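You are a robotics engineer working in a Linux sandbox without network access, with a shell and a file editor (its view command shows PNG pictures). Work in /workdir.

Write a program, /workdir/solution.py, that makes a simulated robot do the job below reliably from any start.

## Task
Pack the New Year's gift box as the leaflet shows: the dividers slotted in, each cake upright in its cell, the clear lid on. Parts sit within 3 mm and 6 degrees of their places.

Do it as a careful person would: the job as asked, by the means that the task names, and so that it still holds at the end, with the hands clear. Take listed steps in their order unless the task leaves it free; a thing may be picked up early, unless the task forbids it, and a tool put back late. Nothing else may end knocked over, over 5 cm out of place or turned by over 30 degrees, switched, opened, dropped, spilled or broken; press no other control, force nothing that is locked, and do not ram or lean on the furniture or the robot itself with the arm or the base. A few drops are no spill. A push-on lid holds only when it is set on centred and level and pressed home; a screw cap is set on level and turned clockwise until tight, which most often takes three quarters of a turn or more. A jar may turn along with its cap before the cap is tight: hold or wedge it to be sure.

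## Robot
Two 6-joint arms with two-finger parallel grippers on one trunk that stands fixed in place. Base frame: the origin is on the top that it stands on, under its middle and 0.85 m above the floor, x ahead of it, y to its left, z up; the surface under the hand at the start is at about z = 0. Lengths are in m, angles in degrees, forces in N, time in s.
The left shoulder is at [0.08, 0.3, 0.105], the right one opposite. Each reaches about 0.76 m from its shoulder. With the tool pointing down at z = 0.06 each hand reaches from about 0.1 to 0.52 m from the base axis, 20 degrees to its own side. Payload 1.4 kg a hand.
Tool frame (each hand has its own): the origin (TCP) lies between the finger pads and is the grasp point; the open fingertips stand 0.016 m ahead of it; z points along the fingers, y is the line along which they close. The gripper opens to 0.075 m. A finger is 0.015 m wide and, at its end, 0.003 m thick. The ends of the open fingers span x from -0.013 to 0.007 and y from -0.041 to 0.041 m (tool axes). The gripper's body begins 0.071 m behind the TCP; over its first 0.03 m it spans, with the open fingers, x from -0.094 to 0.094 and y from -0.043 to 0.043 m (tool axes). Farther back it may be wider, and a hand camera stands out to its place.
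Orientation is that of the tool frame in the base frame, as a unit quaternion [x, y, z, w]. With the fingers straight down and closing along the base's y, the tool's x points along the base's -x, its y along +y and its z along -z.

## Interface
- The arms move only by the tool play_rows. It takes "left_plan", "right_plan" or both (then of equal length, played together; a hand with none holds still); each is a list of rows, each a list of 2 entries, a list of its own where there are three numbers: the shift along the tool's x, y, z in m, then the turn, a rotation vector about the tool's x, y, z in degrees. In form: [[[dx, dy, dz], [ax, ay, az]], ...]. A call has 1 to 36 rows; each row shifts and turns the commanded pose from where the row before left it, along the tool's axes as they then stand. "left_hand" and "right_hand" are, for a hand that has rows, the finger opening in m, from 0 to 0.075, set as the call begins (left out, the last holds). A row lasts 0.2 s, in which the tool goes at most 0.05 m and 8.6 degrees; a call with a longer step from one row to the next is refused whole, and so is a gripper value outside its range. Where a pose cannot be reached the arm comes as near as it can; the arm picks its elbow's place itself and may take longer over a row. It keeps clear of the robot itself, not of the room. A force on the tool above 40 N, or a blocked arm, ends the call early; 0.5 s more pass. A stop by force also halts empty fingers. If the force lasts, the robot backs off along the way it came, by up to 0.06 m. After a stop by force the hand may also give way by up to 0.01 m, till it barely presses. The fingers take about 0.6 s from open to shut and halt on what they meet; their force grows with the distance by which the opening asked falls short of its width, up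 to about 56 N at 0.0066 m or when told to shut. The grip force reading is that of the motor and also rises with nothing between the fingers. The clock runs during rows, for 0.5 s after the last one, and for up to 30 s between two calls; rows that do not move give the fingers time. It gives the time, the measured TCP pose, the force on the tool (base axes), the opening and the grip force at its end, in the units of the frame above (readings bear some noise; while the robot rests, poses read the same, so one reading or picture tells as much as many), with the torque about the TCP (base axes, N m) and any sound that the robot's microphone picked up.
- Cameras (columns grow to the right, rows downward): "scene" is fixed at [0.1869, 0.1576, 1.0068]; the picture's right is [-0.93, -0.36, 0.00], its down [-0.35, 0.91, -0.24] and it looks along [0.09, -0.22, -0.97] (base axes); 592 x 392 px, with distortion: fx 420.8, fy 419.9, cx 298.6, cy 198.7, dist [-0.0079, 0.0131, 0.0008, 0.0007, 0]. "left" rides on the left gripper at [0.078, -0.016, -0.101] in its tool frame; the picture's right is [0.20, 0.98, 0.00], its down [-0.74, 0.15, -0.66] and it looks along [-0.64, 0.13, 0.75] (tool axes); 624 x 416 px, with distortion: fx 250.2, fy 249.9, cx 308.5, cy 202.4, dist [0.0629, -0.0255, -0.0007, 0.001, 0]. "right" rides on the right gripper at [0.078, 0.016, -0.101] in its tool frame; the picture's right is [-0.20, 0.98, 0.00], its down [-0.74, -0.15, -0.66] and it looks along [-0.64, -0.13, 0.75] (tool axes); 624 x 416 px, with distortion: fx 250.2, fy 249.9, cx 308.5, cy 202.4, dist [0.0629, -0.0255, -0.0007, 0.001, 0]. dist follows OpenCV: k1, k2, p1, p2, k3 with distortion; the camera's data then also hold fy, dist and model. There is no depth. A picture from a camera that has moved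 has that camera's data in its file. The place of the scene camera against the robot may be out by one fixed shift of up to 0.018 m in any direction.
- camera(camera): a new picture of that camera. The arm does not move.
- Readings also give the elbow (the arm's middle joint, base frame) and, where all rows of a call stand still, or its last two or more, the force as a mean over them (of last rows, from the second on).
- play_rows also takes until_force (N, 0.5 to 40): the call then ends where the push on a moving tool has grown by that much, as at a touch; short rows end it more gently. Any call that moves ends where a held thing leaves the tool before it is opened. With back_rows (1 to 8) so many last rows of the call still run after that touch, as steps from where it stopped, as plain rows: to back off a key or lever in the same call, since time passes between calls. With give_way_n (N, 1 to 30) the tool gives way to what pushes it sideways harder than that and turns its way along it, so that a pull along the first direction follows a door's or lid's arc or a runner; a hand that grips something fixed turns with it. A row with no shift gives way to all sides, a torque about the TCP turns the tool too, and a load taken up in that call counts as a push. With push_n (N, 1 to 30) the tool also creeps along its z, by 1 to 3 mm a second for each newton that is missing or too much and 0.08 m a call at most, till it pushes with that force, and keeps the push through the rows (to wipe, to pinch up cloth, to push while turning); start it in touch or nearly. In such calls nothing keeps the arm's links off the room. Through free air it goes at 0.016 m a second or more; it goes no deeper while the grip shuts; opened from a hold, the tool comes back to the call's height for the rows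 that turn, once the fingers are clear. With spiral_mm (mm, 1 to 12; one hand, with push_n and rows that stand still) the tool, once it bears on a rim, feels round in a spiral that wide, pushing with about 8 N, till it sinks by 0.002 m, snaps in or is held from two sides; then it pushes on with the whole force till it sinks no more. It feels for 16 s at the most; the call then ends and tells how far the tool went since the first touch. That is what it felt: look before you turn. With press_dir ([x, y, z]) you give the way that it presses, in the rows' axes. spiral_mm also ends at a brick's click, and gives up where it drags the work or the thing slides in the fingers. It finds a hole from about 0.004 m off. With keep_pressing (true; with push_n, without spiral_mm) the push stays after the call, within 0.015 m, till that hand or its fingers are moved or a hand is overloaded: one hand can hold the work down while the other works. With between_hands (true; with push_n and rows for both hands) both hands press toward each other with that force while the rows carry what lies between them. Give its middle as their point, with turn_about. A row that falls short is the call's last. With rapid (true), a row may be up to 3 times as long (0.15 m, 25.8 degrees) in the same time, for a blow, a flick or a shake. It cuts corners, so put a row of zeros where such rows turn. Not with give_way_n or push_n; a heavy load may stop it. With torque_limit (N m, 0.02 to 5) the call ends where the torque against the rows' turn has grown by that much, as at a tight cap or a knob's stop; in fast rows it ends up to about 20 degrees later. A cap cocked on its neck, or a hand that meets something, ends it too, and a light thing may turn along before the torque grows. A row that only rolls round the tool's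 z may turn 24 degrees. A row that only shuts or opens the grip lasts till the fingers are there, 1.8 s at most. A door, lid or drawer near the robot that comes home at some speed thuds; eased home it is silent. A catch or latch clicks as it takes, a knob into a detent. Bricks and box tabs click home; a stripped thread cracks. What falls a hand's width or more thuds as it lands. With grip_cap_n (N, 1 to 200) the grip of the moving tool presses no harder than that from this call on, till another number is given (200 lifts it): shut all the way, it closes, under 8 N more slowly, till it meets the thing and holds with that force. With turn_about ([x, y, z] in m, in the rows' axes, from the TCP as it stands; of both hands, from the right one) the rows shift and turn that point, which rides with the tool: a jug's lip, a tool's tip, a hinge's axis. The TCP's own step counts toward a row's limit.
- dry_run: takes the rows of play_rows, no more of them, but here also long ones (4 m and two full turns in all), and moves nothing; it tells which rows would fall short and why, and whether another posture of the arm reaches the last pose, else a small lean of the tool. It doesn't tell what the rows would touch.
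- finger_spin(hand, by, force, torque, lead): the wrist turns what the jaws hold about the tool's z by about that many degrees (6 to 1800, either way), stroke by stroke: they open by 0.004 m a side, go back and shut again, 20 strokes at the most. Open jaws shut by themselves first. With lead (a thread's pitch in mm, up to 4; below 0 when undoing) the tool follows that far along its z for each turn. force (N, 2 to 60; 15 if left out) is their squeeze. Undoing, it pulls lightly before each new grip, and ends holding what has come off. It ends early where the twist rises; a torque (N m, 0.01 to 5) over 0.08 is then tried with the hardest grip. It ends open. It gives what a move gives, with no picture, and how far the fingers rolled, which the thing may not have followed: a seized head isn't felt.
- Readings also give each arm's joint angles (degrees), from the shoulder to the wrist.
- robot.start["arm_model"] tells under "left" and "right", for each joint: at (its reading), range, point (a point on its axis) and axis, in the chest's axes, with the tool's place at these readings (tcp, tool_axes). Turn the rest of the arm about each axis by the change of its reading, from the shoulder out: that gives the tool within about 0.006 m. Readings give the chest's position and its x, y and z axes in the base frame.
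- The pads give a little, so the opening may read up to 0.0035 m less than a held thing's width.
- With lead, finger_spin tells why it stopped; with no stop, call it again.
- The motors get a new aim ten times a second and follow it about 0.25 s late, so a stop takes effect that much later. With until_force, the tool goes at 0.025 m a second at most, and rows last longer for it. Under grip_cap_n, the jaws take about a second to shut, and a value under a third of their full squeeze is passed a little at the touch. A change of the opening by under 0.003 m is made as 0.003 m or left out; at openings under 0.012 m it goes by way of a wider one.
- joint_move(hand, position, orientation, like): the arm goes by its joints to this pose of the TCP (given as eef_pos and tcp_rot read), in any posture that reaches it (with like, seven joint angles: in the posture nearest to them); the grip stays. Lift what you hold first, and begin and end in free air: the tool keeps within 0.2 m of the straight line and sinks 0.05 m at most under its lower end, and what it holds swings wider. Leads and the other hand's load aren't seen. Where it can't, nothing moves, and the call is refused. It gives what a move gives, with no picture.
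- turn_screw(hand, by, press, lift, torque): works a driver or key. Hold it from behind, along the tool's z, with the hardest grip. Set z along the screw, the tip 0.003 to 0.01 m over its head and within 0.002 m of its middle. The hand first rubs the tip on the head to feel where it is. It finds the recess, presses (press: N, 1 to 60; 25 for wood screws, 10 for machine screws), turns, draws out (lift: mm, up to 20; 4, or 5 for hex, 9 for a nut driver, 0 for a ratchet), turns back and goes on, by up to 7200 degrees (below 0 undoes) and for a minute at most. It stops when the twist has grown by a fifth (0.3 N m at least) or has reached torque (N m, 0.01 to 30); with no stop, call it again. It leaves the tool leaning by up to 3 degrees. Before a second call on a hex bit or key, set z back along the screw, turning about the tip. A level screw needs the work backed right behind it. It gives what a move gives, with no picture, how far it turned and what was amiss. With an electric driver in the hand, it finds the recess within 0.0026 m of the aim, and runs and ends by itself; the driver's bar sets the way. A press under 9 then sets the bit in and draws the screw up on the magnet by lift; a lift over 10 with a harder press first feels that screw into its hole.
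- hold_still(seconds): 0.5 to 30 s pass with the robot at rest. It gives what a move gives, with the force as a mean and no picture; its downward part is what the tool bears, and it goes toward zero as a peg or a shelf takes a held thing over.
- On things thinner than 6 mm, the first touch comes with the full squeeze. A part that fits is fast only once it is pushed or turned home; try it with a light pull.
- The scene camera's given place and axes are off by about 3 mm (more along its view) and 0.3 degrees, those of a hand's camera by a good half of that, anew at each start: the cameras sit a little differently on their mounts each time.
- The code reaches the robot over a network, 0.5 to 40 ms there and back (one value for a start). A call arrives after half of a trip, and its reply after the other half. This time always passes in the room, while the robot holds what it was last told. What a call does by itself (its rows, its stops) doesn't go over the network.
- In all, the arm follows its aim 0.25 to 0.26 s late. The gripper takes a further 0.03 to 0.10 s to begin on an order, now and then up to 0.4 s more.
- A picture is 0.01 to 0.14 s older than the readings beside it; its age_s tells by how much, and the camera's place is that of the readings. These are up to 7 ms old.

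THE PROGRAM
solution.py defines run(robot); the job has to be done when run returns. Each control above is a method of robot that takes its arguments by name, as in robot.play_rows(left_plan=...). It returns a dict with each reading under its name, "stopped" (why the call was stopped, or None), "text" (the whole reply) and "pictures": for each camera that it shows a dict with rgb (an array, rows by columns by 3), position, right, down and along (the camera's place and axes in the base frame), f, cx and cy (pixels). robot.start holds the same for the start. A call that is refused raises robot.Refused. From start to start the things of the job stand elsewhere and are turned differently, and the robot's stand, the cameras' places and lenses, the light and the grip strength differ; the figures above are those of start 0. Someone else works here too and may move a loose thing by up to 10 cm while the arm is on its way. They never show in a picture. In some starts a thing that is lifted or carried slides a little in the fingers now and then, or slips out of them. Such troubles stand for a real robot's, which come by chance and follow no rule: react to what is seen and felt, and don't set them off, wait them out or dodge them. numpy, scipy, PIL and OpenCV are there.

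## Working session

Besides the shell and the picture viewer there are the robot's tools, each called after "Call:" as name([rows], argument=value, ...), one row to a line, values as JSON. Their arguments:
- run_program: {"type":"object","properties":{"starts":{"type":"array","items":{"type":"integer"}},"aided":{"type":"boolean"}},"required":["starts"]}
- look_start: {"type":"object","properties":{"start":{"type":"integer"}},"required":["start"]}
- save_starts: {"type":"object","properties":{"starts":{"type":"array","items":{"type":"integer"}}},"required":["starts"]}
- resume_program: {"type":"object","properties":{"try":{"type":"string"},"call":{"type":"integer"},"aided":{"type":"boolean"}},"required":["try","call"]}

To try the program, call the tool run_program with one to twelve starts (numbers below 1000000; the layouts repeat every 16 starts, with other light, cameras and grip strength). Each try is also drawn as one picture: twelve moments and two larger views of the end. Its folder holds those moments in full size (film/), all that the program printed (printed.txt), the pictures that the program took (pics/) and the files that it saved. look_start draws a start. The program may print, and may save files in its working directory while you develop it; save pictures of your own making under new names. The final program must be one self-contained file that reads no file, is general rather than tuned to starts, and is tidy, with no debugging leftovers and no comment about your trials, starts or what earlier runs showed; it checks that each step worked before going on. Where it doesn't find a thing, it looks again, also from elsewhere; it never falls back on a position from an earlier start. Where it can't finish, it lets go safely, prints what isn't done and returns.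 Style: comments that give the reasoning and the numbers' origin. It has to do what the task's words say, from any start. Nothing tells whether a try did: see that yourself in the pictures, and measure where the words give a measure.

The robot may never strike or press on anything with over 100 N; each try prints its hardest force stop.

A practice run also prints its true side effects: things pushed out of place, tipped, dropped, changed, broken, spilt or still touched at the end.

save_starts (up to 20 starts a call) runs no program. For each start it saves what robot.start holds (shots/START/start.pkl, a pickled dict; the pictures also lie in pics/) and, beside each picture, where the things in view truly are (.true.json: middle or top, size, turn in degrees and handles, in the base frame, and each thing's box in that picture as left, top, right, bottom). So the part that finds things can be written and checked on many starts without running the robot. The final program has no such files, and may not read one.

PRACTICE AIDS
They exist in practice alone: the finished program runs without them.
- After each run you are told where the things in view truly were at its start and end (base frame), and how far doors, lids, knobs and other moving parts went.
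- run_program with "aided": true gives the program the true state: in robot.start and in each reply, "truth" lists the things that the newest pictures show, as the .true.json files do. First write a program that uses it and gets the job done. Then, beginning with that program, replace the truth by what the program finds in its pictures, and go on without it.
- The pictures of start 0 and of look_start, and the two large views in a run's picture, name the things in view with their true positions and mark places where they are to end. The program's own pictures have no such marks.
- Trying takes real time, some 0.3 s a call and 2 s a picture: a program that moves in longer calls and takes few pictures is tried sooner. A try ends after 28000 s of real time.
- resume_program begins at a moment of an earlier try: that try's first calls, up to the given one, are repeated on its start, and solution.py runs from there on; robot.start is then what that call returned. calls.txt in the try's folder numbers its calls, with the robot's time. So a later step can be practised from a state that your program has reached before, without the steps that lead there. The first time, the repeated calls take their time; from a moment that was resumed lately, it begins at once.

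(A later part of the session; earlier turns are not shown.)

View /workdir/v/m_scene0.png

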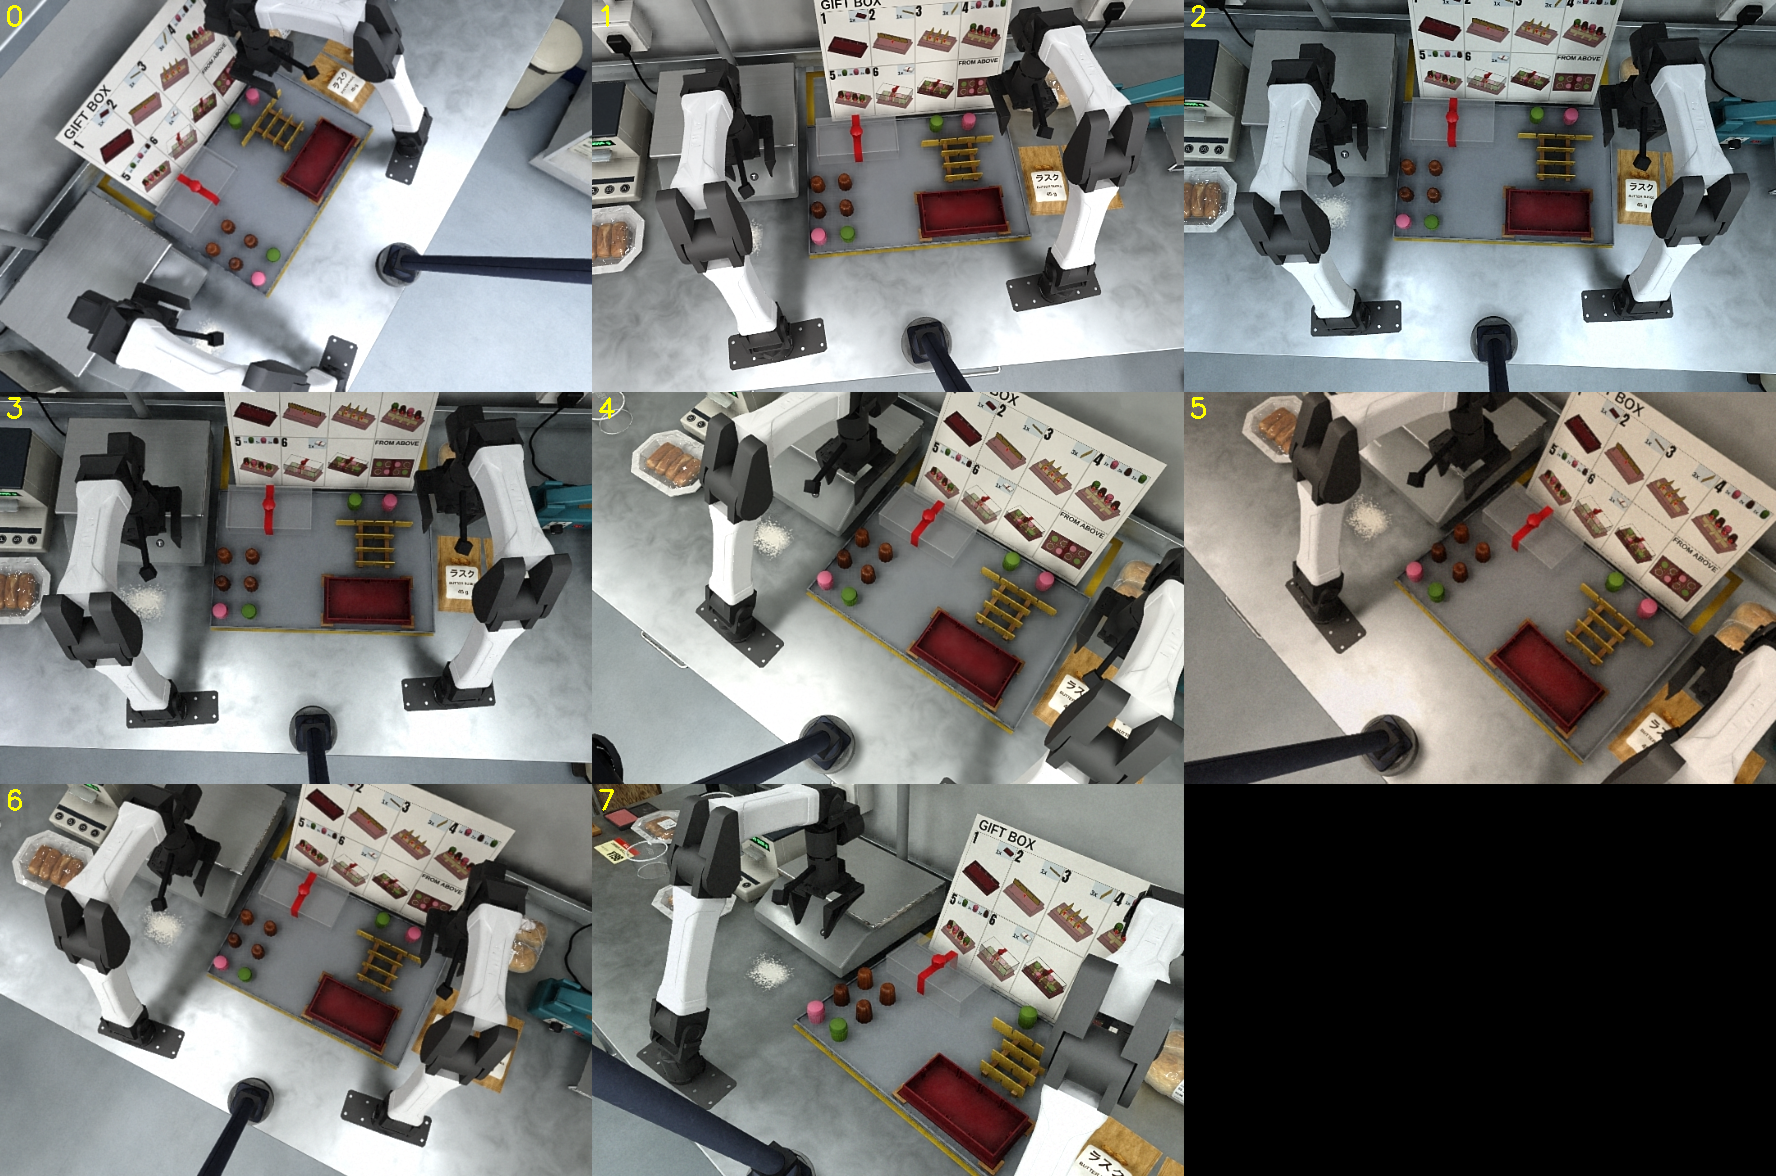

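View /workdir/v/m_scene1.png

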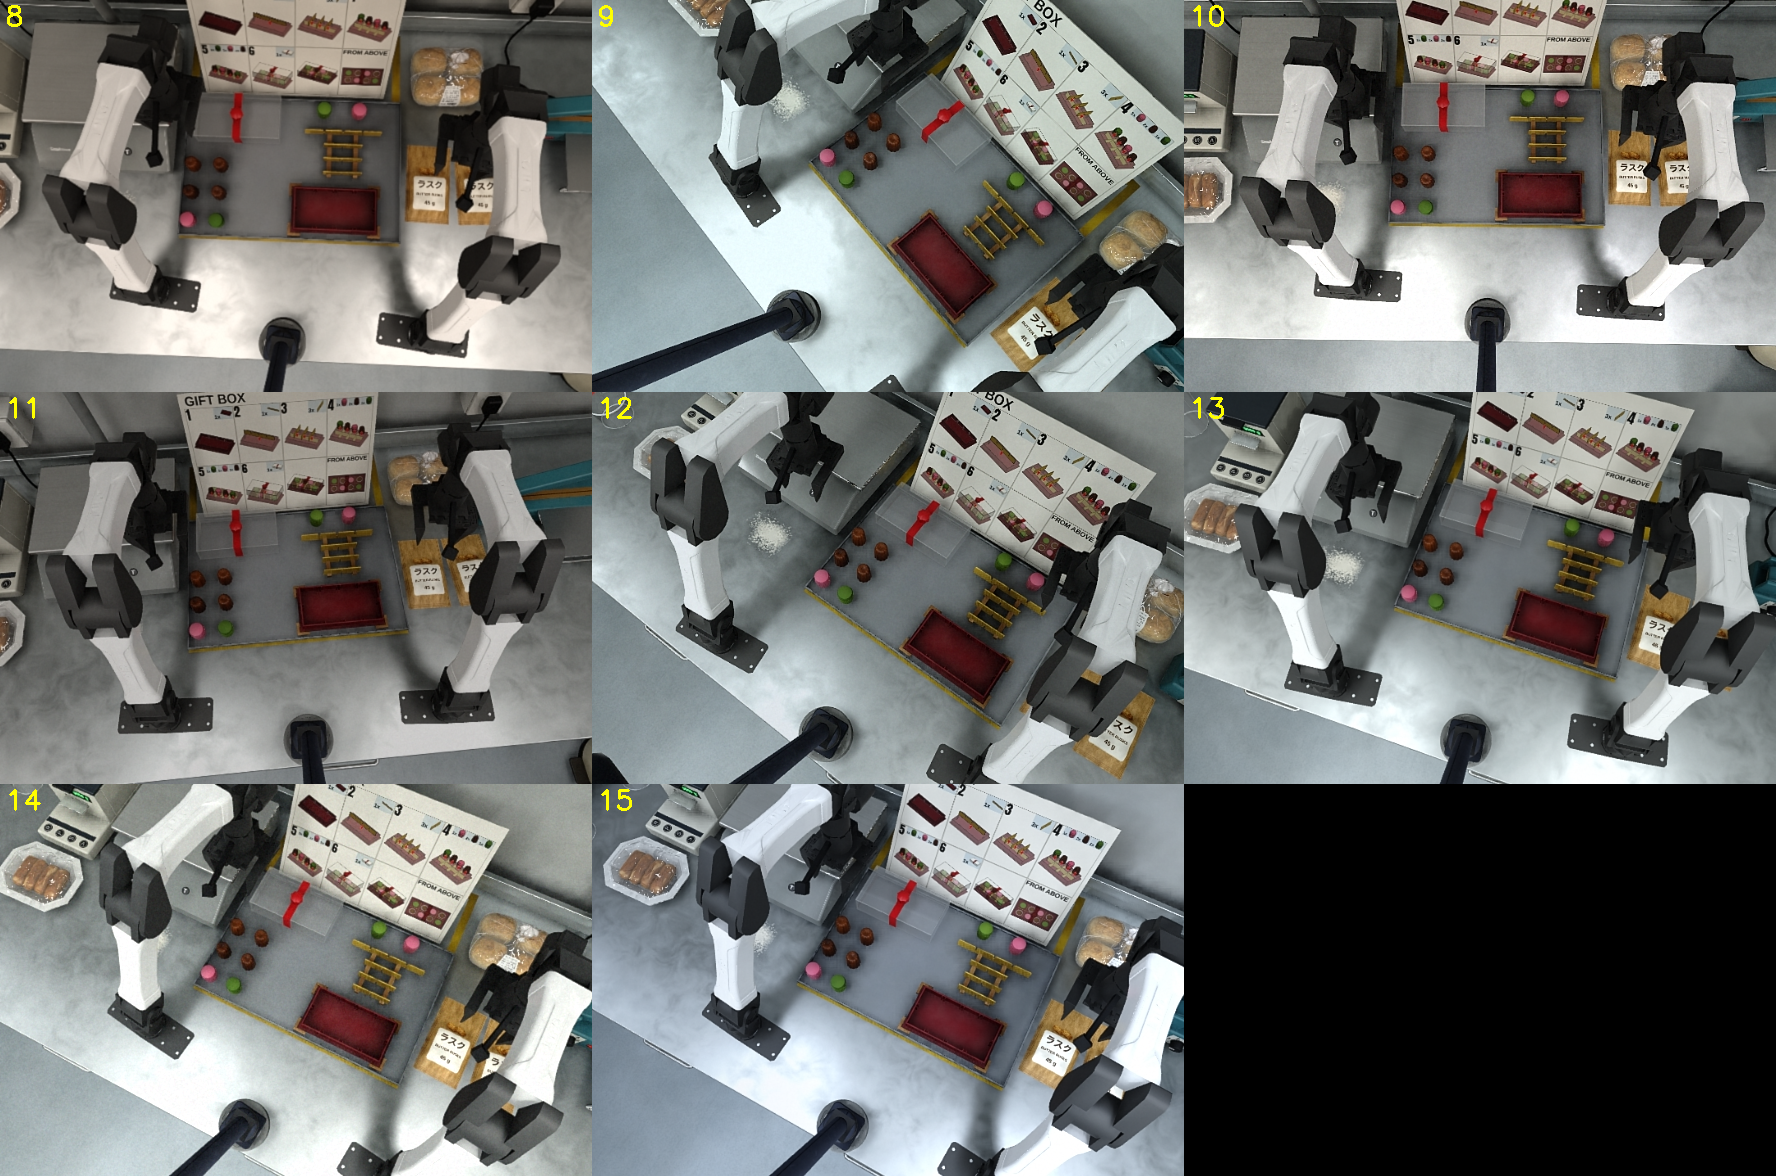

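```bash
cd /workdir; cat > rel.py <<'E'
import pickle,numpy as np,cv2,json
np.set_printoptions(precision=4,suppress=True,linewidth=200)
for i in range(16):
    t=json.load(open(f'shots/{i}/pics/000_scene.true.json'))['things']
    L=[x for x in t if x['name']=='long divider'][0]
    c=np.array(L['centre'][:2]); a=np.radians(L['yaw']+90)
    R=np.array([[np.cos(a),-np.sin(a)],[np.sin(a),np.cos(a)]])
    print(i,L['yaw'],' '.join('%s(%d,%d)'%(x['name'][:3],*(1000*(np.array(x['centre'][:2])-c)@R)) for x in t if 'shop' not in x['name']))
E
python3 rel.py
python3 - <<'E'
import pickle,cv2,numpy as np
S=[pickle.load(open(f'/workdir/shots/{i}/start.pkl','rb')) for i in range(16)]
im=S[7]['pictures']['scene']['rgb'][20:392,190:540,::-1]
cv2.imwrite('/workdir/v/a.png',cv2.resize(im,None,fx=4,fy=4,interpolation=cv2.INTER_CUBIC))
im=S[0]['pictures']['right']['rgb'][:,:,::-1]
cv2.imwrite('/workdir/v/b.png',cv2.resize(im,None,fx=2.5,fy=2.5,interpolation=cv2.INTER_CUBIC))
E
```

```text
0 -101.0 lon(0,0) sho(-31,0) sho(-64,0) sho(-95,0) gre(-212,276) can(-84,339) str(49,-35) can(-148,339) can(-84,276) str(-212,339) can(-148,276) gre(50,44) gif(23,239) rus(-109,-199) gif(-179,16)
1 -96.0 lon(0,0) sho(-32,0) sho(-64,0) sho(-96,0) gre(-214,276) can(-85,338) str(49,-34) can(-150,339) can(-86,275) str(-214,338) can(-149,275) gre(49,44) gif(22,239) rus(-109,-200)
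2 -95.0 lon(0,0) sho(-32,0) sho(-63,0) sho(-95,0) gre(-213,275) can(-85,338) str(50,-34) can(-150,338) can(-86,275) str(-214,338) can(-149,276) gre(50,44) gif(22,239) rus(-107,-200)
3 -95.0 lon(0,0) sho(-32,0) sho(-64,0) sho(-96,0) gre(-214,276) can(-86,338) str(49,-34) can(-151,339) can(-86,275) str(-214,338) can(-150,275) gre(49,45) gif(21,239) rus(-108,-200)
4 -87.0 lon(0,0) sho(-32,0) sho(-64,0) sho(-96,0) gre(-214,275) can(-87,339) str(50,-34) can(-151,338) can(-86,275) str(-215,338) can(-150,276) gre(49,45) gif(20,240) rus(-108,-200) rus(-108,-314)
5 -86.0 lon(0,0) sho(-32,0) sho(-64,0) sho(-96,0) gre(-214,275) can(-86,338) str(49,-35) can(-150,338) can(-85,275) str(-214,338) can(-150,276) gre(49,44) gif(21,240) rus(-109,-199) rus(-109,-315)
6 -98.0 lon(0,0) sho(-31,0) sho(-63,0) sho(-95,0) gre(-215,274) can(-88,339) str(50,-34) can(-151,338) can(-87,275) str(-216,338) can(-151,275) gre(50,45) gif(20,240) rus(-107,-200)
7 -98.0 lon(0,0) sho(-31,0) sho(-63,0) sho(-95,0) gre(-215,274) can(-87,339) str(50,-34) can(-151,338) can(-87,275) str(-215,338) can(-150,275) gre(50,45) gif(20,240) rus(-107,-200)
8 -83.0 lon(0,0) sho(-32,0) sho(-63,0) sho(-95,0) gre(-213,276) can(-85,338) str(50,-35) can(-149,338) can(-86,275) str(-214,338) can(-149,276) gre(49,45) gif(22,240) rus(-109,-200) rus(-109,-315)
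9 -85.0 lon(0,0) sho(-32,0) sho(-64,0) sho(-96,0) gre(-213,276) can(-84,339) str(49,-35) can(-148,339) can(-85,276) str(-213,339) can(-149,276) gre(50,44) gif(22,239) rus(-109,-200) rus(-110,-314)
10 -87.0 lon(0,0) sho(-32,0) sho(-64,0) sho(-96,0) gre(-215,275) can(-87,339) str(50,-34) can(-151,338) can(-87,275) str(-215,338) can(-151,275) gre(49,45) gif(20,240) rus(-108,-200) rus(-107,-314)
11 -87.0 lon(0,0) sho(-32,0) sho(-64,0) sho(-96,0) gre(-215,273) can(-88,338) str(50,-34) can(-152,337) can(-87,274) str(-216,336) can(-151,274) gre(49,44) gif(20,239) rus(-107,-201) rus(-106,-315)
12 -97.0 lon(0,0) sho(-32,0) sho(-64,0) sho(-95,0) gre(-212,277) can(-83,339) str(49,-35) can(-147,339) can(-84,276) str(-212,340) can(-147,277) gre(49,44) gif(23,239) rus(-110,-199)
13 -97.0 lon(0,0) sho(-32,0) sho(-63,0) sho(-95,0) gre(-213,277) can(-84,339) str(49,-35) can(-148,340) can(-85,276) str(-213,340) can(-148,276) gre(49,45) gif(22,240) rus(-109,-199)
14 -83.0 lon(0,0) sho(-32,0) sho(-64,0) sho(-96,0) gre(-211,277) can(-83,339) str(49,-35) can(-147,339) can(-83,276) str(-211,340) can(-148,277) gre(49,44) gif(23,239) rus(-111,-199) rus(-112,-313)
15 -86.0 lon(0,0) sho(-32,0) sho(-64,0) sho(-96,-1) gre(-216,273) can(-89,338) str(49,-34) can(-152,337) can(-89,274) str(-217,336) can(-153,274) gre(49,45) gif(19,240) rus(-107,-201) rus(-106,-315)
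```

View /workdir/v/a.png

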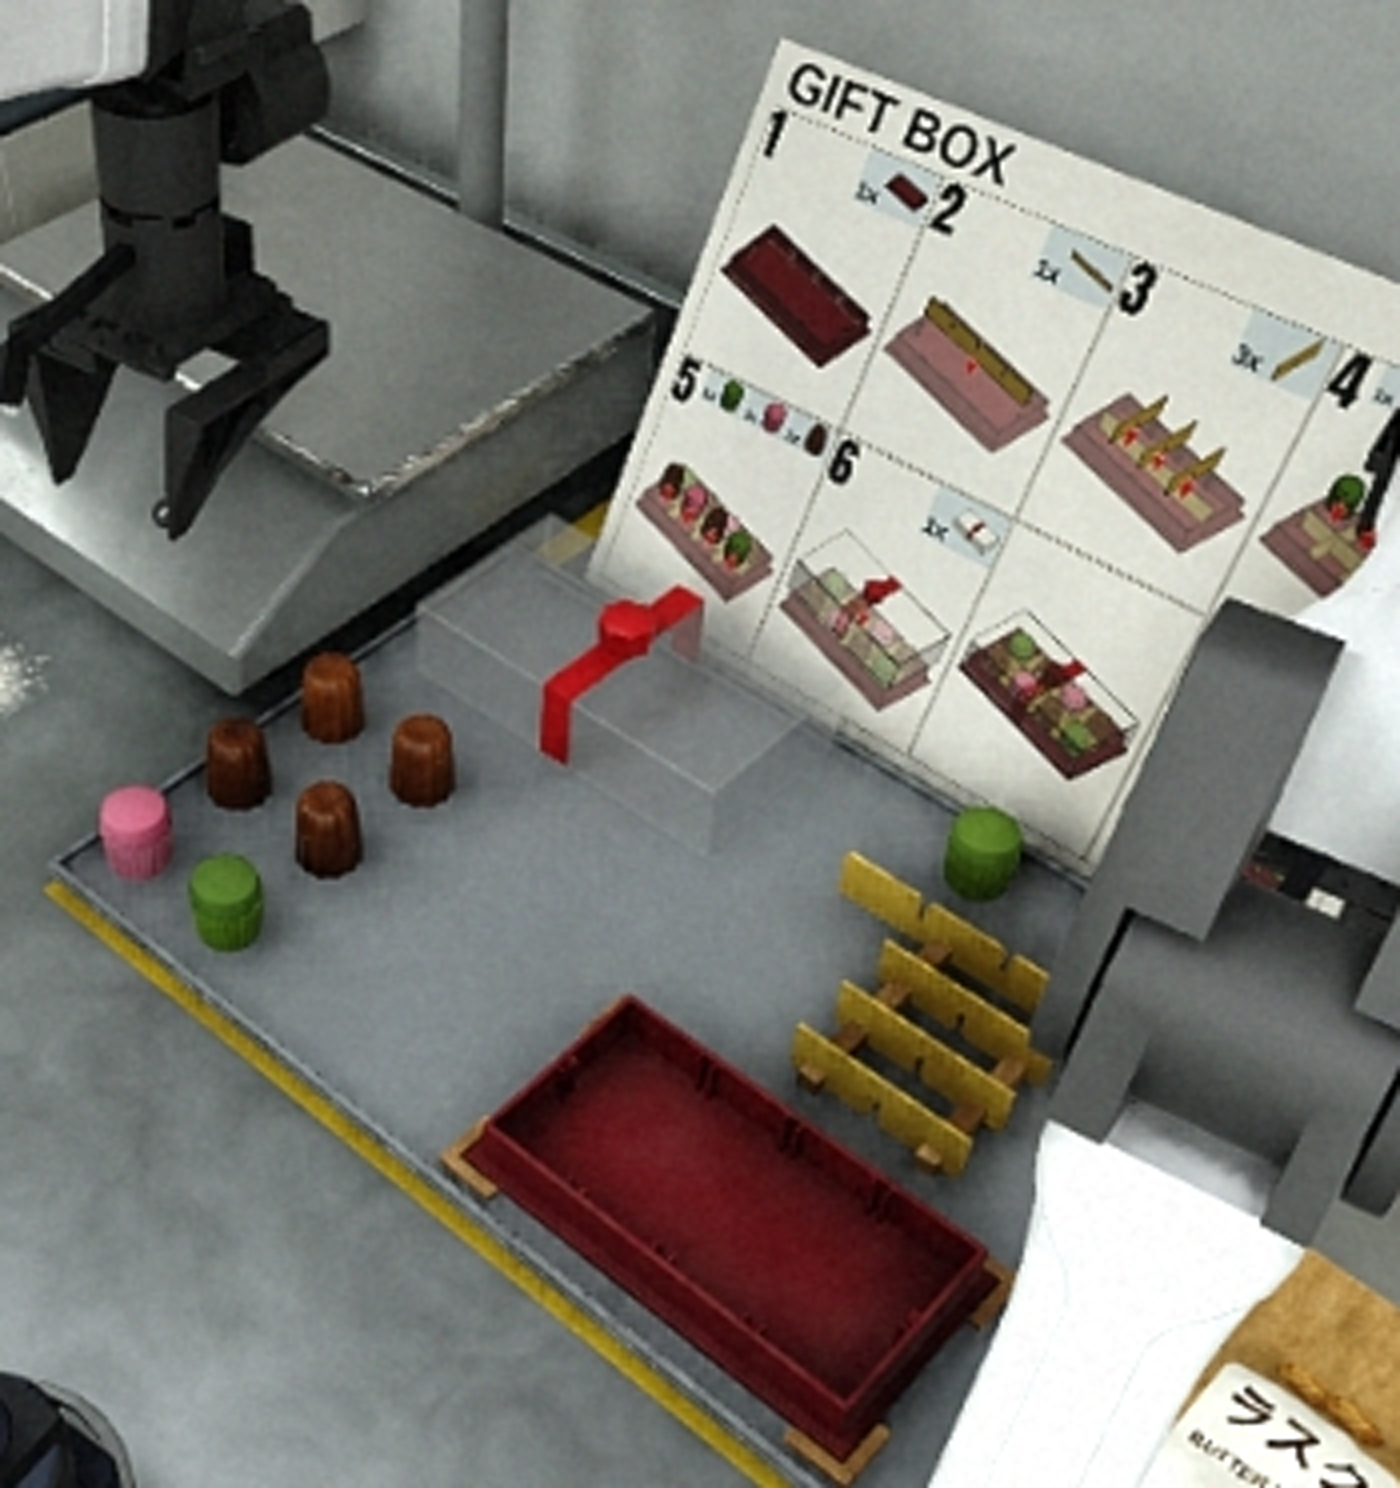

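View /workdir/v/b.png

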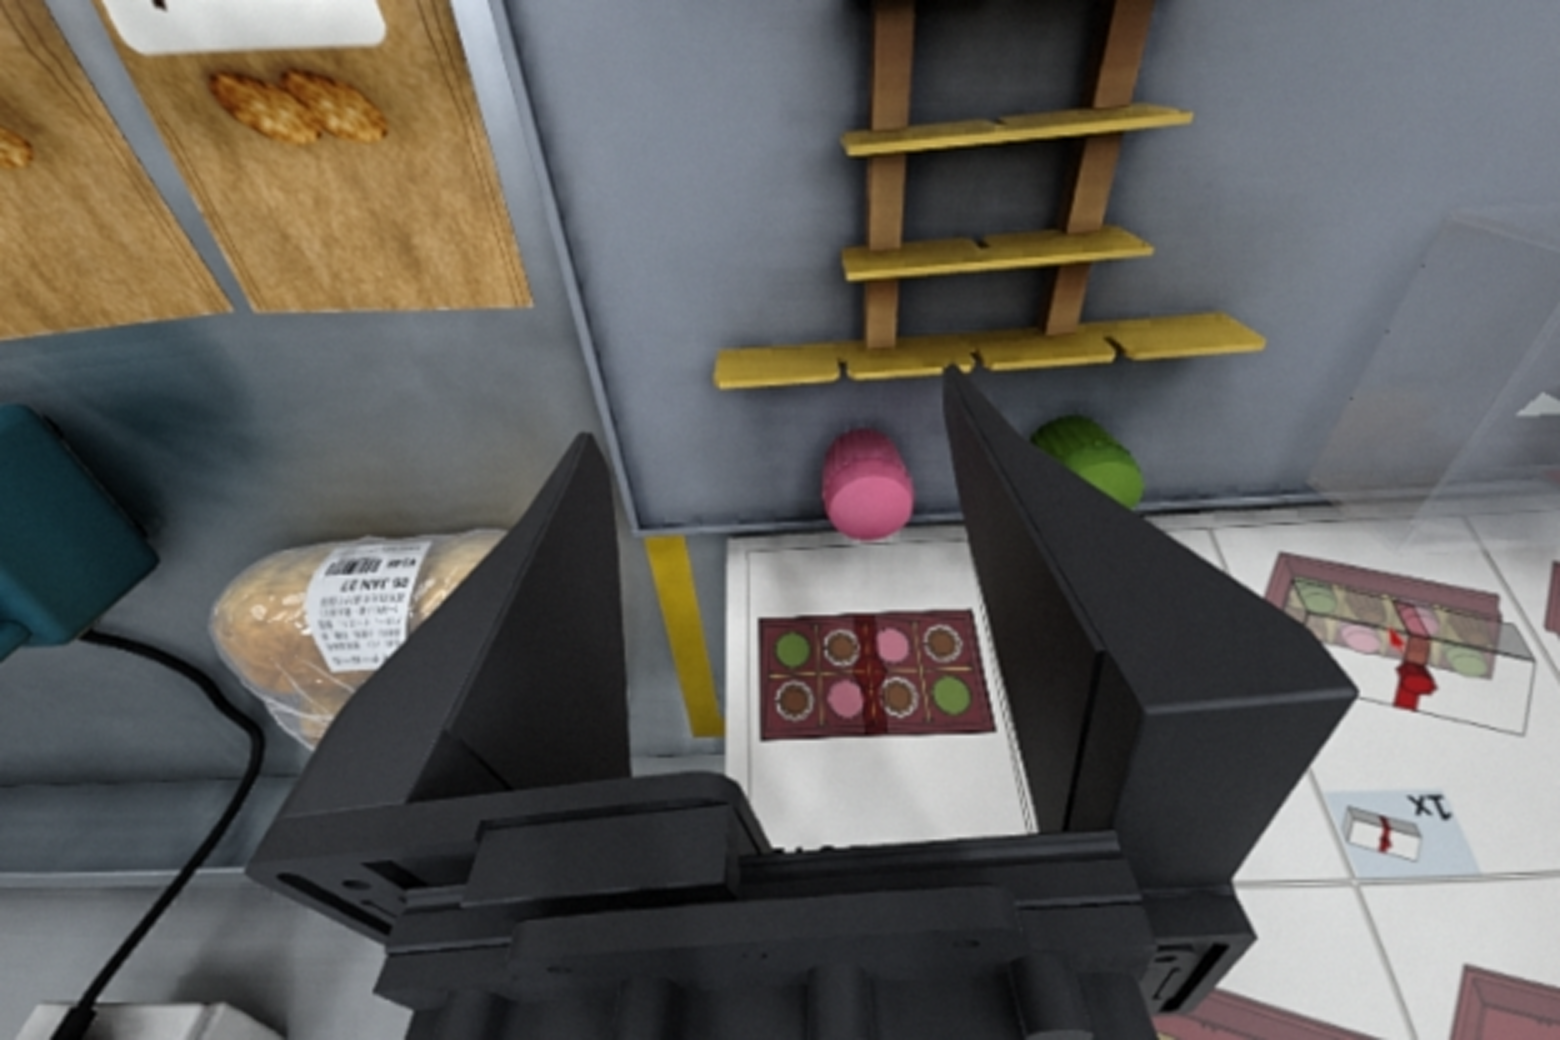

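```bash
cd /workdir; cat > solution.py <<'E'
import numpy as np, pickle, time
from scipy.spatial.transform import Rotation as Rot
np.set_printoptions(precision=4, suppress=True, linewidth=200)
def pose(r,h):
    T=np.eye(4); T[:3,:3]=Rot.from_quat(r[h+'_tcp_rot']).as_matrix(); T[:3,3]=r[h+'_eef_pos']; return T
def rows(A,B,step=0.03,ang=6):
    d=B[:3,3]-A[:3,3]; rv=Rot.from_matrix(A[:3,:3].T@B[:3,:3]).as_rotvec()
    n=int(max(1,np.ceil(np.linalg.norm(d)/step),np.ceil(np.degrees(np.linalg.norm(rv))/ang)))
    out=[];R=A[:3,:3]
    for i in range(n):
        out.append([(R.T@d/n).tolist(),np.degrees(rv/n).tolist()]); R=R@Rot.from_rotvec(rv/n).as_matrix()
    return out
def down(p,yaw=0,pitch=0):
    T=np.eye(4); T[:3,3]=p
    T[:3,:3]=Rot.from_euler('z',yaw,degrees=True).as_matrix()@Rot.from_euler('y',pitch,degrees=True).as_matrix()@np.diag([-1.,1,-1]); return T
def run(robot):
    r=robot.start; log=[]
    print([a for a in dir(robot) if not a.startswith('_')])
    h='right'; cmd=pose(r,h)
    def go(T,**k):
        nonlocal cmd,r
        t=time.time()
        r=robot.play_rows(**{h+'_plan':rows(cmd,T)},**k); cmd=T
        P=pose(r,h)
        print('t %.2f real %.2f'%(r['time'],time.time()-t),'cmd',T[:3,3],'err',1000*(P[:3,3]-T[:3,3]),np.degrees(Rot.from_matrix(P[:3,:3]@T[:3,:3].T).as_rotvec()),r[h+'_contact_force'],r[h+'_joint angles'],r['stopped'],list(r.get('pictures',{})))
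    def pic(c):
        t=time.time()
        q=robot.camera(camera=c); log.append((c,q,r)); print('pic',c,time.time()-t,list(q))
    go(cmd.copy()); print(r['text'])
    go(cmd.copy())
    go(down([0.33,-0.18,0.16],-11)); pic(h)
    print(log[-1][1]['text'])
    go(down([0.33,-0.18,0.16],-11))
    go(down([0.27,-0.18,0.12],-11)); pic(h)
    go(down([0.261,-0.18,0.08],-11)); pic(h)
    for i in range(5): go(down([0.261+0.001*(i+1),-0.18,0.08],-11))
    for i in range(8): go(down([0.266-0.001*(i+1),-0.18,0.08],-11))
    for i in range(5): go(down([0.258,-0.18+0.001*(i+1),0.08],-11))
    for i in range(8): go(down([0.258,-0.175-0.001*(i+1),0.08],-11))
    go(down([0.29,-0.18,0.075],-11,20)); pic(h)
    go(down([0.30,-0.18,0.075],-11,35)); pic(h)
    go(down([0.261,-0.18,0.085],79)); pic(h)
    go(down([0.261,-0.13,0.07],79)); pic(h)
    go(down([0.261,-0.18,0.12],34)); pic(h)
    go(down([0.42,-0.228,0.08],-11)); pic(h)
    go(down([0.47,-0.235,0.09],-11)); pic(h)
    go(down([0.42,-0.22,0.13],-11,-20)); pic(h)
    pic('scene')
    pickle.dump(log,open('log.pkl','wb'))
E
```

```text
(no output)
```

Call:
run_program(starts=[0], aided=true)

```text
start 0: the program ran to its end; ended at 38 s after 52 calls; force stops 0; side effects: none; picture: runs/003_start0/film.png
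truly, at the start (base frame, m): long divider middle [0.434, -0.23, 0.025], turned -101.0 degrees; short divider middle [0.403, -0.224, 0.025], turned -101.0 degrees; short divider middle [0.371, -0.218, 0.025], turned -101.0 degrees; short divider middle [0.34, -0.211, 0.025], turned -101.0 degrees; green tea cake middle [0.278, 0.082, 0.03], turned -11.0 degrees; canele middle [0.416, 0.119, 0.03], turned -11.0 degrees; strawberry cake middle [0.476, -0.274, 0.03], turned -11.0 degrees; canele middle [0.353, 0.132, 0.03], turned -11.0 degrees; canele middle [0.404, 0.057, 0.03], turned -11.0 degrees; strawberry cake middle [0.29, 0.144, 0.03], turned -11.0 degrees; canele middle [0.341, 0.07, 0.03], turned -11.0 degrees; green tea cake middle [0.492, -0.196, 0.03], turned -11.0 degrees; gift box lid middle [0.503, 0.001, 0.044], turned -101.0 degrees; shop scale tare button middle [0.456, 0.25, 0.064], slid to -0.0 (shut 0.0, open 0.002); rusk pouch middle [0.288, -0.405, 0.011], turned -103.0 degrees; gift box middle [0.261, -0.18, 0.025], turned -101.0 degrees
truly, at the end (base frame, m): long divider middle [0.434, -0.23, 0.025], turned -101.0 degrees; short divider middle [0.403, -0.224, 0.025], turned -101.0 degrees; short divider middle [0.371, -0.218, 0.025], turned -101.0 degrees; short divider middle [0.34, -0.211, 0.025], turned -101.0 degrees; green tea cake middle [0.278, 0.082, 0.03], turned -11.0 degrees; canele middle [0.416, 0.119, 0.03], turned -11.0 degrees; strawberry cake middle [0.476, -0.274, 0.03], turned -11.0 degrees; canele middle [0.353, 0.132, 0.03], turned -11.0 degrees; canele middle [0.404, 0.057, 0.03], turned -11.0 degrees; strawberry cake middle [0.29, 0.144, 0.03], turned -11.0 degrees; canele middle [0.341, 0.07, 0.03], turned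 -11.0 degrees; green tea cake middle [0.492, -0.196, 0.03], turned -11.0 degrees; gift box lid middle [0.503, 0.001, 0.044], turned -101.0 degrees; shop scale tare button middle [0.456, 0.25, 0.064], slid to -0.0 (shut 0.0, open 0.002); gift packing tray middle [0.374, -0.101, 0.011], turned -101.0 degrees; gift box middle [0.261, -0.18, 0.025], turned -101.0 degrees
truly, parts that move: shop scale tare button slides from 0 (shut) to 2 (open) mm: -0 at the start, -0 to -0 on the way, -0 at the end
 0.0, 114.5, 65.5, 89.4, 36.2] None []
t 22.90 real 1.92 cmd [ 0.258 -0.181  0.08 ] err [-0.2  3.5 -0.6] [ 0.213  1.016 -0.022] [5.0, 3.2, 1.2] [25.0, 0.6, 0.0, 114.6, 65.6, 89.4, 36.0] None []
t 23.60 real 1.69 cmd [ 0.258 -0.182  0.08 ] err [-0.2  4.5 -0.5] [ 0.213  1.016 -0.022] [3.9, 3.0, 0.7] [25.0, 0.6, 0.0, 114.6, 65.6, 89.4, 36.0] None []
t 24.30 real 1.76 cmd [ 0.258 -0.183  0.08 ] err [0.2 4.5 0.2] [ 0.4302  0.8799 -0.022 ] [4.5, 3.8, 1.9] [24.7, 0.4, 0.0, 114.6, 65.6, 89.4, 35.7] None []
t 25.60 real 2.84 cmd [ 0.29  -0.18   0.075] err [ 2.5  0.  -4.5] [-0.9059 -2.2186 -0.1899] [-4.2, -0.3, -2.5] [17.6, 21.2, 0.0, 97.3, 77.3, 81.9, 27.8] None []
pic right 0.6531553268432617 ['stopped', 'text', 'taken', 'truth', 'pictures']
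t 26.80 real 2.62 cmd [ 0.3   -0.18   0.075] err [-2.3  0.9 -4.6] [-1.3869 -7.1851 -0.0012] [-6.8, -1.7, -1.4] [15.7, 30.5, 0.0, 89.0, 85.7, 78.0, 24.0] None []
pic right 0.6215193271636963 ['stopped', 'text', 'taken', 'truth', 'pictures']
t 30.50 real 8.36 cmd [ 0.261 -0.18   0.085] err [-7.6  0.3 -4.8] [-1.1647 -3.6354 -2.414 ] [3.8, 1.7, 2.1] [40.7, -3.2, 0.0, 118.1, 63.2, 93.2, -36.0] None []
pic right 0.8884446620941162 ['stopped', 'text', 'taken', 'truth', 'pictures']
t 31.50 real 2.23 cmd [ 0.261 -0.13   0.07 ] err [-9.9 -7.8 -7.5] [-1.3252 -3.6171  0.7723] [-2.0, -3.7, -1.7] [48.0, 3.6, 0.0, 115.5, 59.5, 93.5, -31.9] None []
pic right 0.7406802177429199 ['stopped', 'text', 'taken', 'truth', 'pictures']
t 33.60 real 4.78 cmd [ 0.261 -0.18   0.12 ] err [ -9.7  -0.1 -14. ] [-1.5923 -4.2035  2.0346] [-0.8, 0.3, -4.5] [35.0, -2.8, 0.0, 111.4, 68.8, 93.6, -1.2] None []
pic right 0.7223329544067383 ['stopped', 'text', 'taken', 'truth', 'pictures']
t 35.70 real 4.61 cmd [ 0.42  -0.228  0.08 ] err [-6.7 -1.6 10.2] [-1.3926 -6.0872  1.6903] [-6.5, -0.3, -2.0] [10.1, 23.5, 0.0, 83.2, 67.5, 92.4, 19.3] None []
pic right 0.8906309604644775 ['stopped', 'text', 'taken', 'truth', 'pictures']
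t 36.60 real 2.08 cmd [ 0.47  -0.235  0.09 ] err [-1.3  1.7 15.9] [-0.9645 -7.624  -0.5004] [-7.1, -0.2, -2.3] [8.1, 35.5, 0.0, 61.4, 75.6, 92.1, 19.4] None []
pic right 0.6574060916900635 ['stopped', 'text', 'taken', 'truth', 'pictures']
t 38.00 real 3.26 cmd [ 0.42 -0.22  0.13] err [-15.1   0.1   5.7] [-0.4107 -2.3111  0.8263] [5.6, 0.8, 2.5] [14.6, 7.8, 0.0, 93.9, 57.8, 99.1, 23.1] None []
pic right 0.7494726181030273 ['stopped', 'text', 'taken', 'truth', 'pictures']
pic scene 0.556603193283081 ['stopped', 'text', 'taken', 'truth', 'pictures']
```

```bash
cd /workdir; ls -R runs/003_start0 | head -70; cat runs/003_start0/printed.txt | cut -c1-260; head -20 runs/003_start0/calls.txt | cut -c1-200
```

```text
runs/003_start0:
calls.txt
film
film.png
log.pkl
pics
printed.txt
solution.py

runs/003_start0/film:
00_0s.png
01_6s.png
02_6s.png
03_11s.png
04_16s.png
05_22s.png
06_22s.png
07_31s.png
08_36s.png
09_38s.png
10_38s.png
11_38s.png

runs/003_start0/pics:
000_left.json
000_left.png
000_right.json
000_right.png
000_scene.json
000_scene.png
004_right.json
004_right.png
007_right.json
007_right.png
010_right.json
010_right.png
041_right.json
041_right.png
043_right.json
043_right.png
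046_right.json
046_right.png
048_right.json
048_right.png
050_right.json
050_right.png
053_right.json
053_right.png
055_right.json
055_right.png
057_right.json
057_right.png
058_scene.json
058_scene.png
['Refused', 'start']
t 0.70 real 1.53 cmd [ 0.3982 -0.2941  0.1239] err [0.  0.3 0. ] [ 0.0008 -0.0006  0.1146] [-1.2, 0.7, 0.2] [0.7, 25.6, 0.0, 73.6, 81.6, 89.4, 0.5] None []
time: 0.7
left_eef_pos: [0.3938, 0.2938, 0.1182]
left_tcp_rot: [0.0, 1.0, -0.005, -0.008]
left_contact_force: [0.3, -0.5, 0.7]
left_mean force: [-0.27, -0.22, -0.13]
left_torque: [-0.01, 0.0, 0.04]
left_opening: 0.075
left_grip_force: 0.0
left_joint angles: [0.7, 24.6, 0.0, 76.4, 80.0, 89.4, 0.7]
left_elbow: [0.19, 0.298, 0.3451]
right_eef_pos: [0.3982, -0.2938, 0.1239]
right_tcp_rot: [-0.002, 1.0, 0.005, -0.007]
right_contact_force: [-1.2, 0.7, 0.2]
right_mean force: [-0.36, 0.03, -0.08]
right_torque: [0.01, -0.01, 0.0]
right_opening: 0.075
right_grip_force: 0.0
right_joint angles: [0.7, 25.6, 0.0, 73.6, 81.6, 89.4, 0.5]
right_elbow: [0.194, -0.2981, 0.3431]
right joints allow a turn about the tool's z of: [120.0, -120.0]
chest position: [0.0001, -0.0001, 0.105]
chest axes: [[1.0, 0.0, 0.0], [0.0, 1.0, 0.0], [0.0, 0.0, 1.0]]
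t 1.40 real 1.47 cmd [ 0.3982 -0.2941  0.1239] err [0.  0.3 0. ] [ 0.0008 -0.0006  0.1146] [-0.3, 0.5, -0.4] [0.7, 25.6, 0.0, 73.6, 81.6, 89.4, 0.5] None []
t 3.00 real 3.29 cmd [ 0.33 -0.18  0.16] err [ 6.1 -0.5 -2.4] [ 0.7984 -0.0769  1.9389] [4.8, 0.9, 2.3] [19.0, 15.0, 0.0, 80.2, 84.6, 89.3, 28.1] None []
pic right 0.8305180072784424 ['stopped', 'text', 'taken', 'truth', 'pictures']
taken
t 3.70 real 1.58 cmd [ 0.33 -0.18  0.16] err [ 4.4  0.8 -2.4] [0.6031 0.2872 0.3311] [5.9, 1.0, 3.4] [19.2, 15.0, 0.0, 80.2, 84.9, 89.4, 29.9] None []
t 4.80 real 2.17 cmd [ 0.27 -0.18  0.12] err [-2.8 -2.3  1.2] [-0.2585  2.0965  0.5592] [4.1, 1.1, 1.9] [23.2, 2.1, 0.0, 103.7, 76.2, 89.4, 33.7] None []
pic right 0.6487956047058105 ['stopped', 'text', 'taken', 'truth', 'pictures']
t 5.70 real 1.94 cmd [ 0.261 -0.18   0.08 ] err [-4.1 -2.1  0.7] [-0.2477  2.2121  0.2063] [4.9, 0.1, 1.6] [24.2, 1.2, 0.0, 113.9, 67.0, 89.4, 35.0] None []
pic right 0.8826162815093994 ['stopped', 'text', 'taken', 'truth', 'pictures']
t 6.50 real 1.59 cmd [ 0.262 -0.18   0.08 ] err [-0.4  0.6 -1. ] [0.213  1.016  0.0922] [4.3, 0.0, -0.1] [24.2, 1.2, 0.0, 114.1, 65.5, 89.4, 35.1] None []
t 7.20 real 1.53 cmd [ 0.263 -0.18   0.08 ] err [-1.3  0.4 -1. ] [0.213  1.016  0.0922] [1.7, 0.9, 0.2] [24.2, 1.2, 0.0, 114.1, 65.5, 89.4, 35.1] None []
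t 7.90 real 1.62 cmd [ 0.264 -0.18   0.08 ] err [-2.2  0.3 -1.1] [0.213  1.016  0.0922] [1.5, 0.6, -1.0] [24.2, 1.2, 0.0, 114.1, 65.5, 89.4, 35.1] None []
t 8.60 real 1.51 cmd [ 0.265 -0.18   0.08 ] err [-3.2  0.2 -1.2] [0.213  1.016  0.0922] [-0.3, 0.2, -0.4] [24.1, 1.2, 0.0, 114.1, 65.5, 89.4, 35.0] None []
t 9.30 real 1.60 cmd [ 0.266 -0.18   0.08 ] err [-4.2 -0.4 -1.2] [ 0.213  1.016 -0.022] [-1.8, -0.2, -0.9] [24.0, 1.2, 0.0, 114.1, 65.5, 89.4, 35.0] None []
t 10.00 real 1.57 cmd [ 0.265 -0.18   0.08 ] err [-3.3 -0.2 -1.2] [ 0.213  1.016 -0.022] [-0.5, -0.9, -0.8] [24.1, 1.2, 0.0, 114.1, 65.5, 89.4, 35.0] None []
t 10.70 real 1.57 cmd [ 0.264 -0.18   0.08 ] err [-2.4 -0.1 -1.1] [0.213  1.016  0.0922] [1.3, -0.6, 0.0] [24.1, 1.2, 0.0, 114.1, 65.5, 89.4, 35.0] None []
t 11.40 real 1.96 cmd [ 0.263 -0.18   0.08 ] err [-1.5  0.  -1. ] [0.213  1.016  0.0922] [2.2, 0.7, 1.2] [24.1, 1.2, 0.0, 114.1, 65.5, 89.4, 35.0] None []
t 12.20 real 1.48 cmd [ 0.262 -0.18   0.08 ] err [-0.4  0.4 -1. ] [0.213  1.016  0.0922] [2.6, -0.5, 0.7] [24.2, 1.2, 0.0, 114.1, 65.5, 89.4, 35.1] None []
t 12.90 real 1.46 cmd [ 0.261 -0.18   0.08 ] err [ 0.5  0.4 -0.9] [0.213  1.016  0.0922] [3.9, 1.3, 0.6] [24.2, 1.2, 0.0, 114.1, 65.5, 89.4, 35.1] None []
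t 13.60 real 1.36 cmd [ 0.26 -0.18  0.08] err [ 1.5  0.5 -0.9] [0.213  1.016  0.0922] [4.6, 0.9, 0.9] [24.2, 1.2, 0.0, 114.1, 65.6, 89.4, 35.1] None []
t 14.30 real 1.37 cmd [ 0.259 -0.18   0.08 ] err [ 2.4  0.3 -0.1] [0.4303 0.88   0.0922] [4.4, 1.1, 1.4] [24.2, 1.0, 0.0, 114.1, 65.6, 89.4, 35.1] None []
t 15.00 real 1.37 cmd [ 0.258 -0.18   0.08 ] err [ 1.5  0.  -0.2] [0.3271 1.0051 0.0922] [5.3, 0.5, 1.4] [24.3, 0.7, 0.0, 114.5, 65.6, 89.4, 35.2] None []
t 15.70 real 1.50 cmd [ 0.258 -0.179  0.08 ] err [ 1.3 -0.5 -0.3] [0.3161 0.8909 0.0922] [4.7, -0.1, 2.3] [24.4, 0.6, 0.0, 114.5, 65.5, 89.4, 35.3] None []
t 16.40 real 1.63 cmd [ 0.258 -0.178  0.08 ] err [ 1.4 -1.1 -0.3] [0.3161 0.8909 0.0922] [3.5, 0.3, 1.5] [24.5, 0.6, 0.0, 114.5, 65.5, 89.4, 35.4] None []
t 17.10 real 1.77 cmd [ 0.258 -0.177  0.08 ] err [ 0.6 -0.6 -0.6] [0.3159 0.8901 0.2171] [2.2, 0.5, 0.5] [24.9, 0.7, 0.0, 114.5, 65.5, 89.4, 35.7] None []
t 17.90 real 1.52 cmd [ 0.258 -0.176  0.08 ] err [ 0.2 -0.8 -0.3] [0.3271 1.0051 0.0922] [2.9, -0.4, -0.5] [25.0, 0.7, 0.0, 114.5, 65.6, 89.4, 35.9] None []
t 18.60 real 1.52 cmd [ 0.258 -0.175  0.08 ] err [-0.5 -0.3 -0.4] [0.3161 0.8909 0.0922] [2.1, -0.5, 0.8] [25.4, 0.7, 0.0, 114.5, 65.5, 89.4, 36.2] None []
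t 19.30 real 1.52 cmd [ 0.258 -0.176  0.08 ] err [-0.6  0.7 -0.3] [0.3271 1.0051 0.0922] [2.5, -0.6, 0.1] [25.4, 0.7, 0.0, 114.5, 65.6, 89.4, 36.3] None []
t 20.00 real 1.52 cmd [ 0.258 -0.177  0.08 ] err [-0.4  1.6 -0.3] [0.3161 0.8909 0.0922] [3.3, 0.7, 0.5] [25.3, 0.7, 0.0, 114.5, 65.5, 89.4, 36.2] None []
t 20.70 real 1.48 cmd [ 0.258 -0.178  0.08 ] err [-0.2  2.2 -0.3] [ 0.3161  0.8909 -0.022 ] [2.7, 1.5, 1.2] [25.2, 0.7, 0.0, 114.5, 65.5, 89.4, 36.2] None []
t 21.40 real 1.56 cmd [ 0.258 -0.179  0.08 ] err [ 0.2  2.4 -0.4] [ 0.3161  0.8908 -0.136 ] [3.6, 1.7, 1.2] [25.1, 0.6, 0.0, 114.5, 65.5, 89.4, 36.2] None []
t 22.10 real 1.45 cmd [ 0.258 -0.18   0.08 ] err [ 0.2  3.2 -0.4] [ 0.316   0.8907 -0.2501] [3.7, 3.3, 1.6] [25.0, 0.6, 0.0, 114.5, 65.5, 89.4, 36.2] None []
t 22.90 real 1.92 cmd [ 0.258 -0.181  0.08 ] err [-0.2  3.5 -0.6] [ 0.213  1.016 -0.022] [5.0, 3.2, 1.2] [25.0, 0.6, 0.0, 114.6, 65.6, 89.4, 36.0] None []
t 23.60 real 1.69 cmd [ 0.258 -0.182  0.08 ] err [-0.2  4.5 -0.5] [ 0.213  1.016 -0.022] [3.9, 3.0, 0.7] [25.0, 0.6, 0.0, 114.6, 65.6, 89.4, 36.0] None []
t 24.30 real 1.76 cmd [ 0.258 -0.183  0.08 ] err [0.2 4.5 0.2] [ 0.4302  0.8799 -0.022 ] [4.5, 3.8, 1.9] [24.7, 0.4, 0.0, 114.6, 65.6, 89.4, 35.7] None []
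t 25.60 real 2.84 cmd [ 0.29  -0.18   0.075] err [ 2.5  0.  -4.5] [-0.9059 -2.2186 -0.1899] [-4.2, -0.3, -2.5] [17.6, 21.2, 0.0, 97.3, 77.3, 81.9, 27.8] None []
pic right 0.6531553268432617 ['stopped', 'text', 'taken', 'truth', 'pictures']
t 26.80 real 2.62 cmd [ 0.3   -0.18   0.075] err [-2.3  0.9 -4.6] [-1.3869 -7.1851 -0.0012] [-6.8, -1.7, -1.4] [15.7, 30.5, 0.0, 89.0, 85.7, 78.0, 24.0] None []
pic right 0.6215193271636963 ['stopped', 'text', 'taken', 'truth', 'pictures']
t 30.50 real 8.36 cmd [ 0.261 -0.18   0.085] err [-7.6  0.3 -4.8] [-1.1647 -3.6354 -2.414 ] [3.8, 1.7, 2.1] [40.7, -3.2, 0.0, 118.1, 63.2, 93.2, -36.0] None []
pic right 0.8884446620941162 ['stopped', 'text', 'taken', 'truth', 'pictures']
t 31.50 real 2.23 cmd [ 0.261 -0.13   0.07 ] err [-9.9 -7.8 -7.5] [-1.3252 -3.6171  0.7723] [-2.0, -3.7, -1.7] [48.0, 3.6, 0.0, 115.5, 59.5, 93.5, -31.9] None []
pic right 0.7406802177429199 ['stopped', 'text', 'taken', 'truth', 'pictures']
t 33.60 real 4.78 cmd [ 0.261 -0.18   0.12 ] err [ -9.7  -0.1 -14. ] [-1.5923 -4.2035  2.0346] [-0.8, 0.3, -4.5] [35.0, -2.8, 0.0, 111.4, 68.8, 93.6, -1.2] None []
pic right 0.7223329544067383 ['stopped', 'text', 'taken', 'truth', 'pictures']
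t 35.70 real 4.61 cmd [ 0.42  -0.228  0.08 ] err [-6.7 -1.6 10.2] [-1.3926 -6.0872  1.6903] [-6.5, -0.3, -2.0] [10.1, 23.5, 0.0, 83.2, 67.5, 92.4, 19.3] None []
pic right 0.8906309604644775 ['stopped', 'text', 'taken', 'truth', 'pictures']
t 36.60 real 2.08 cmd [ 0.47  -0.235  0.09 ] err [-1.3  1.7 15.9] [-0.9645 -7.624  -0.5004] [-7.1, -0.2, -2.3] [8.1, 35.5, 0.0, 61.4, 75.6, 92.1, 19.4] None []
pic right 0.6574060916900635 ['stopped', 'text', 'taken', 'truth', 'pictures']
t 38.00 real 3.26 cmd [ 0.42 -0.22  0.13] err [-15.1   0.1   5.7] [-0.4107 -2.3111  0.8263] [5.6, 0.8, 2.5] [14.6, 7.8, 0.0, 93.9, 57.8, 99.1, 23.1] None []
pic right 0.7494726181030273 ['stopped', 'text', 'taken', 'truth', 'pictures']
pic scene 0.556603193283081 ['stopped', 'text', 'taken', 'truth', 'pictures']
1 0.7 s play_rows
2 1.4 s play_rows
3 3.0 s play_rows
4 3.0 s camera
5 3.7 s play_rows
6 4.8 s play_rows
7 4.8 s camera
8 5.7 s play_rows
9 5.7 s camera
10 6.5 s play_rows
11 7.2 s play_rows
12 7.9 s play_rows
13 8.6 s play_rows
14 9.3 s play_rows
15 10.0 s play_rows
16 10.7 s play_rows
17 11.4 s play_rows
18 12.2 s play_rows
19 12.9 s play_rows
20 13.6 s play_rows
```

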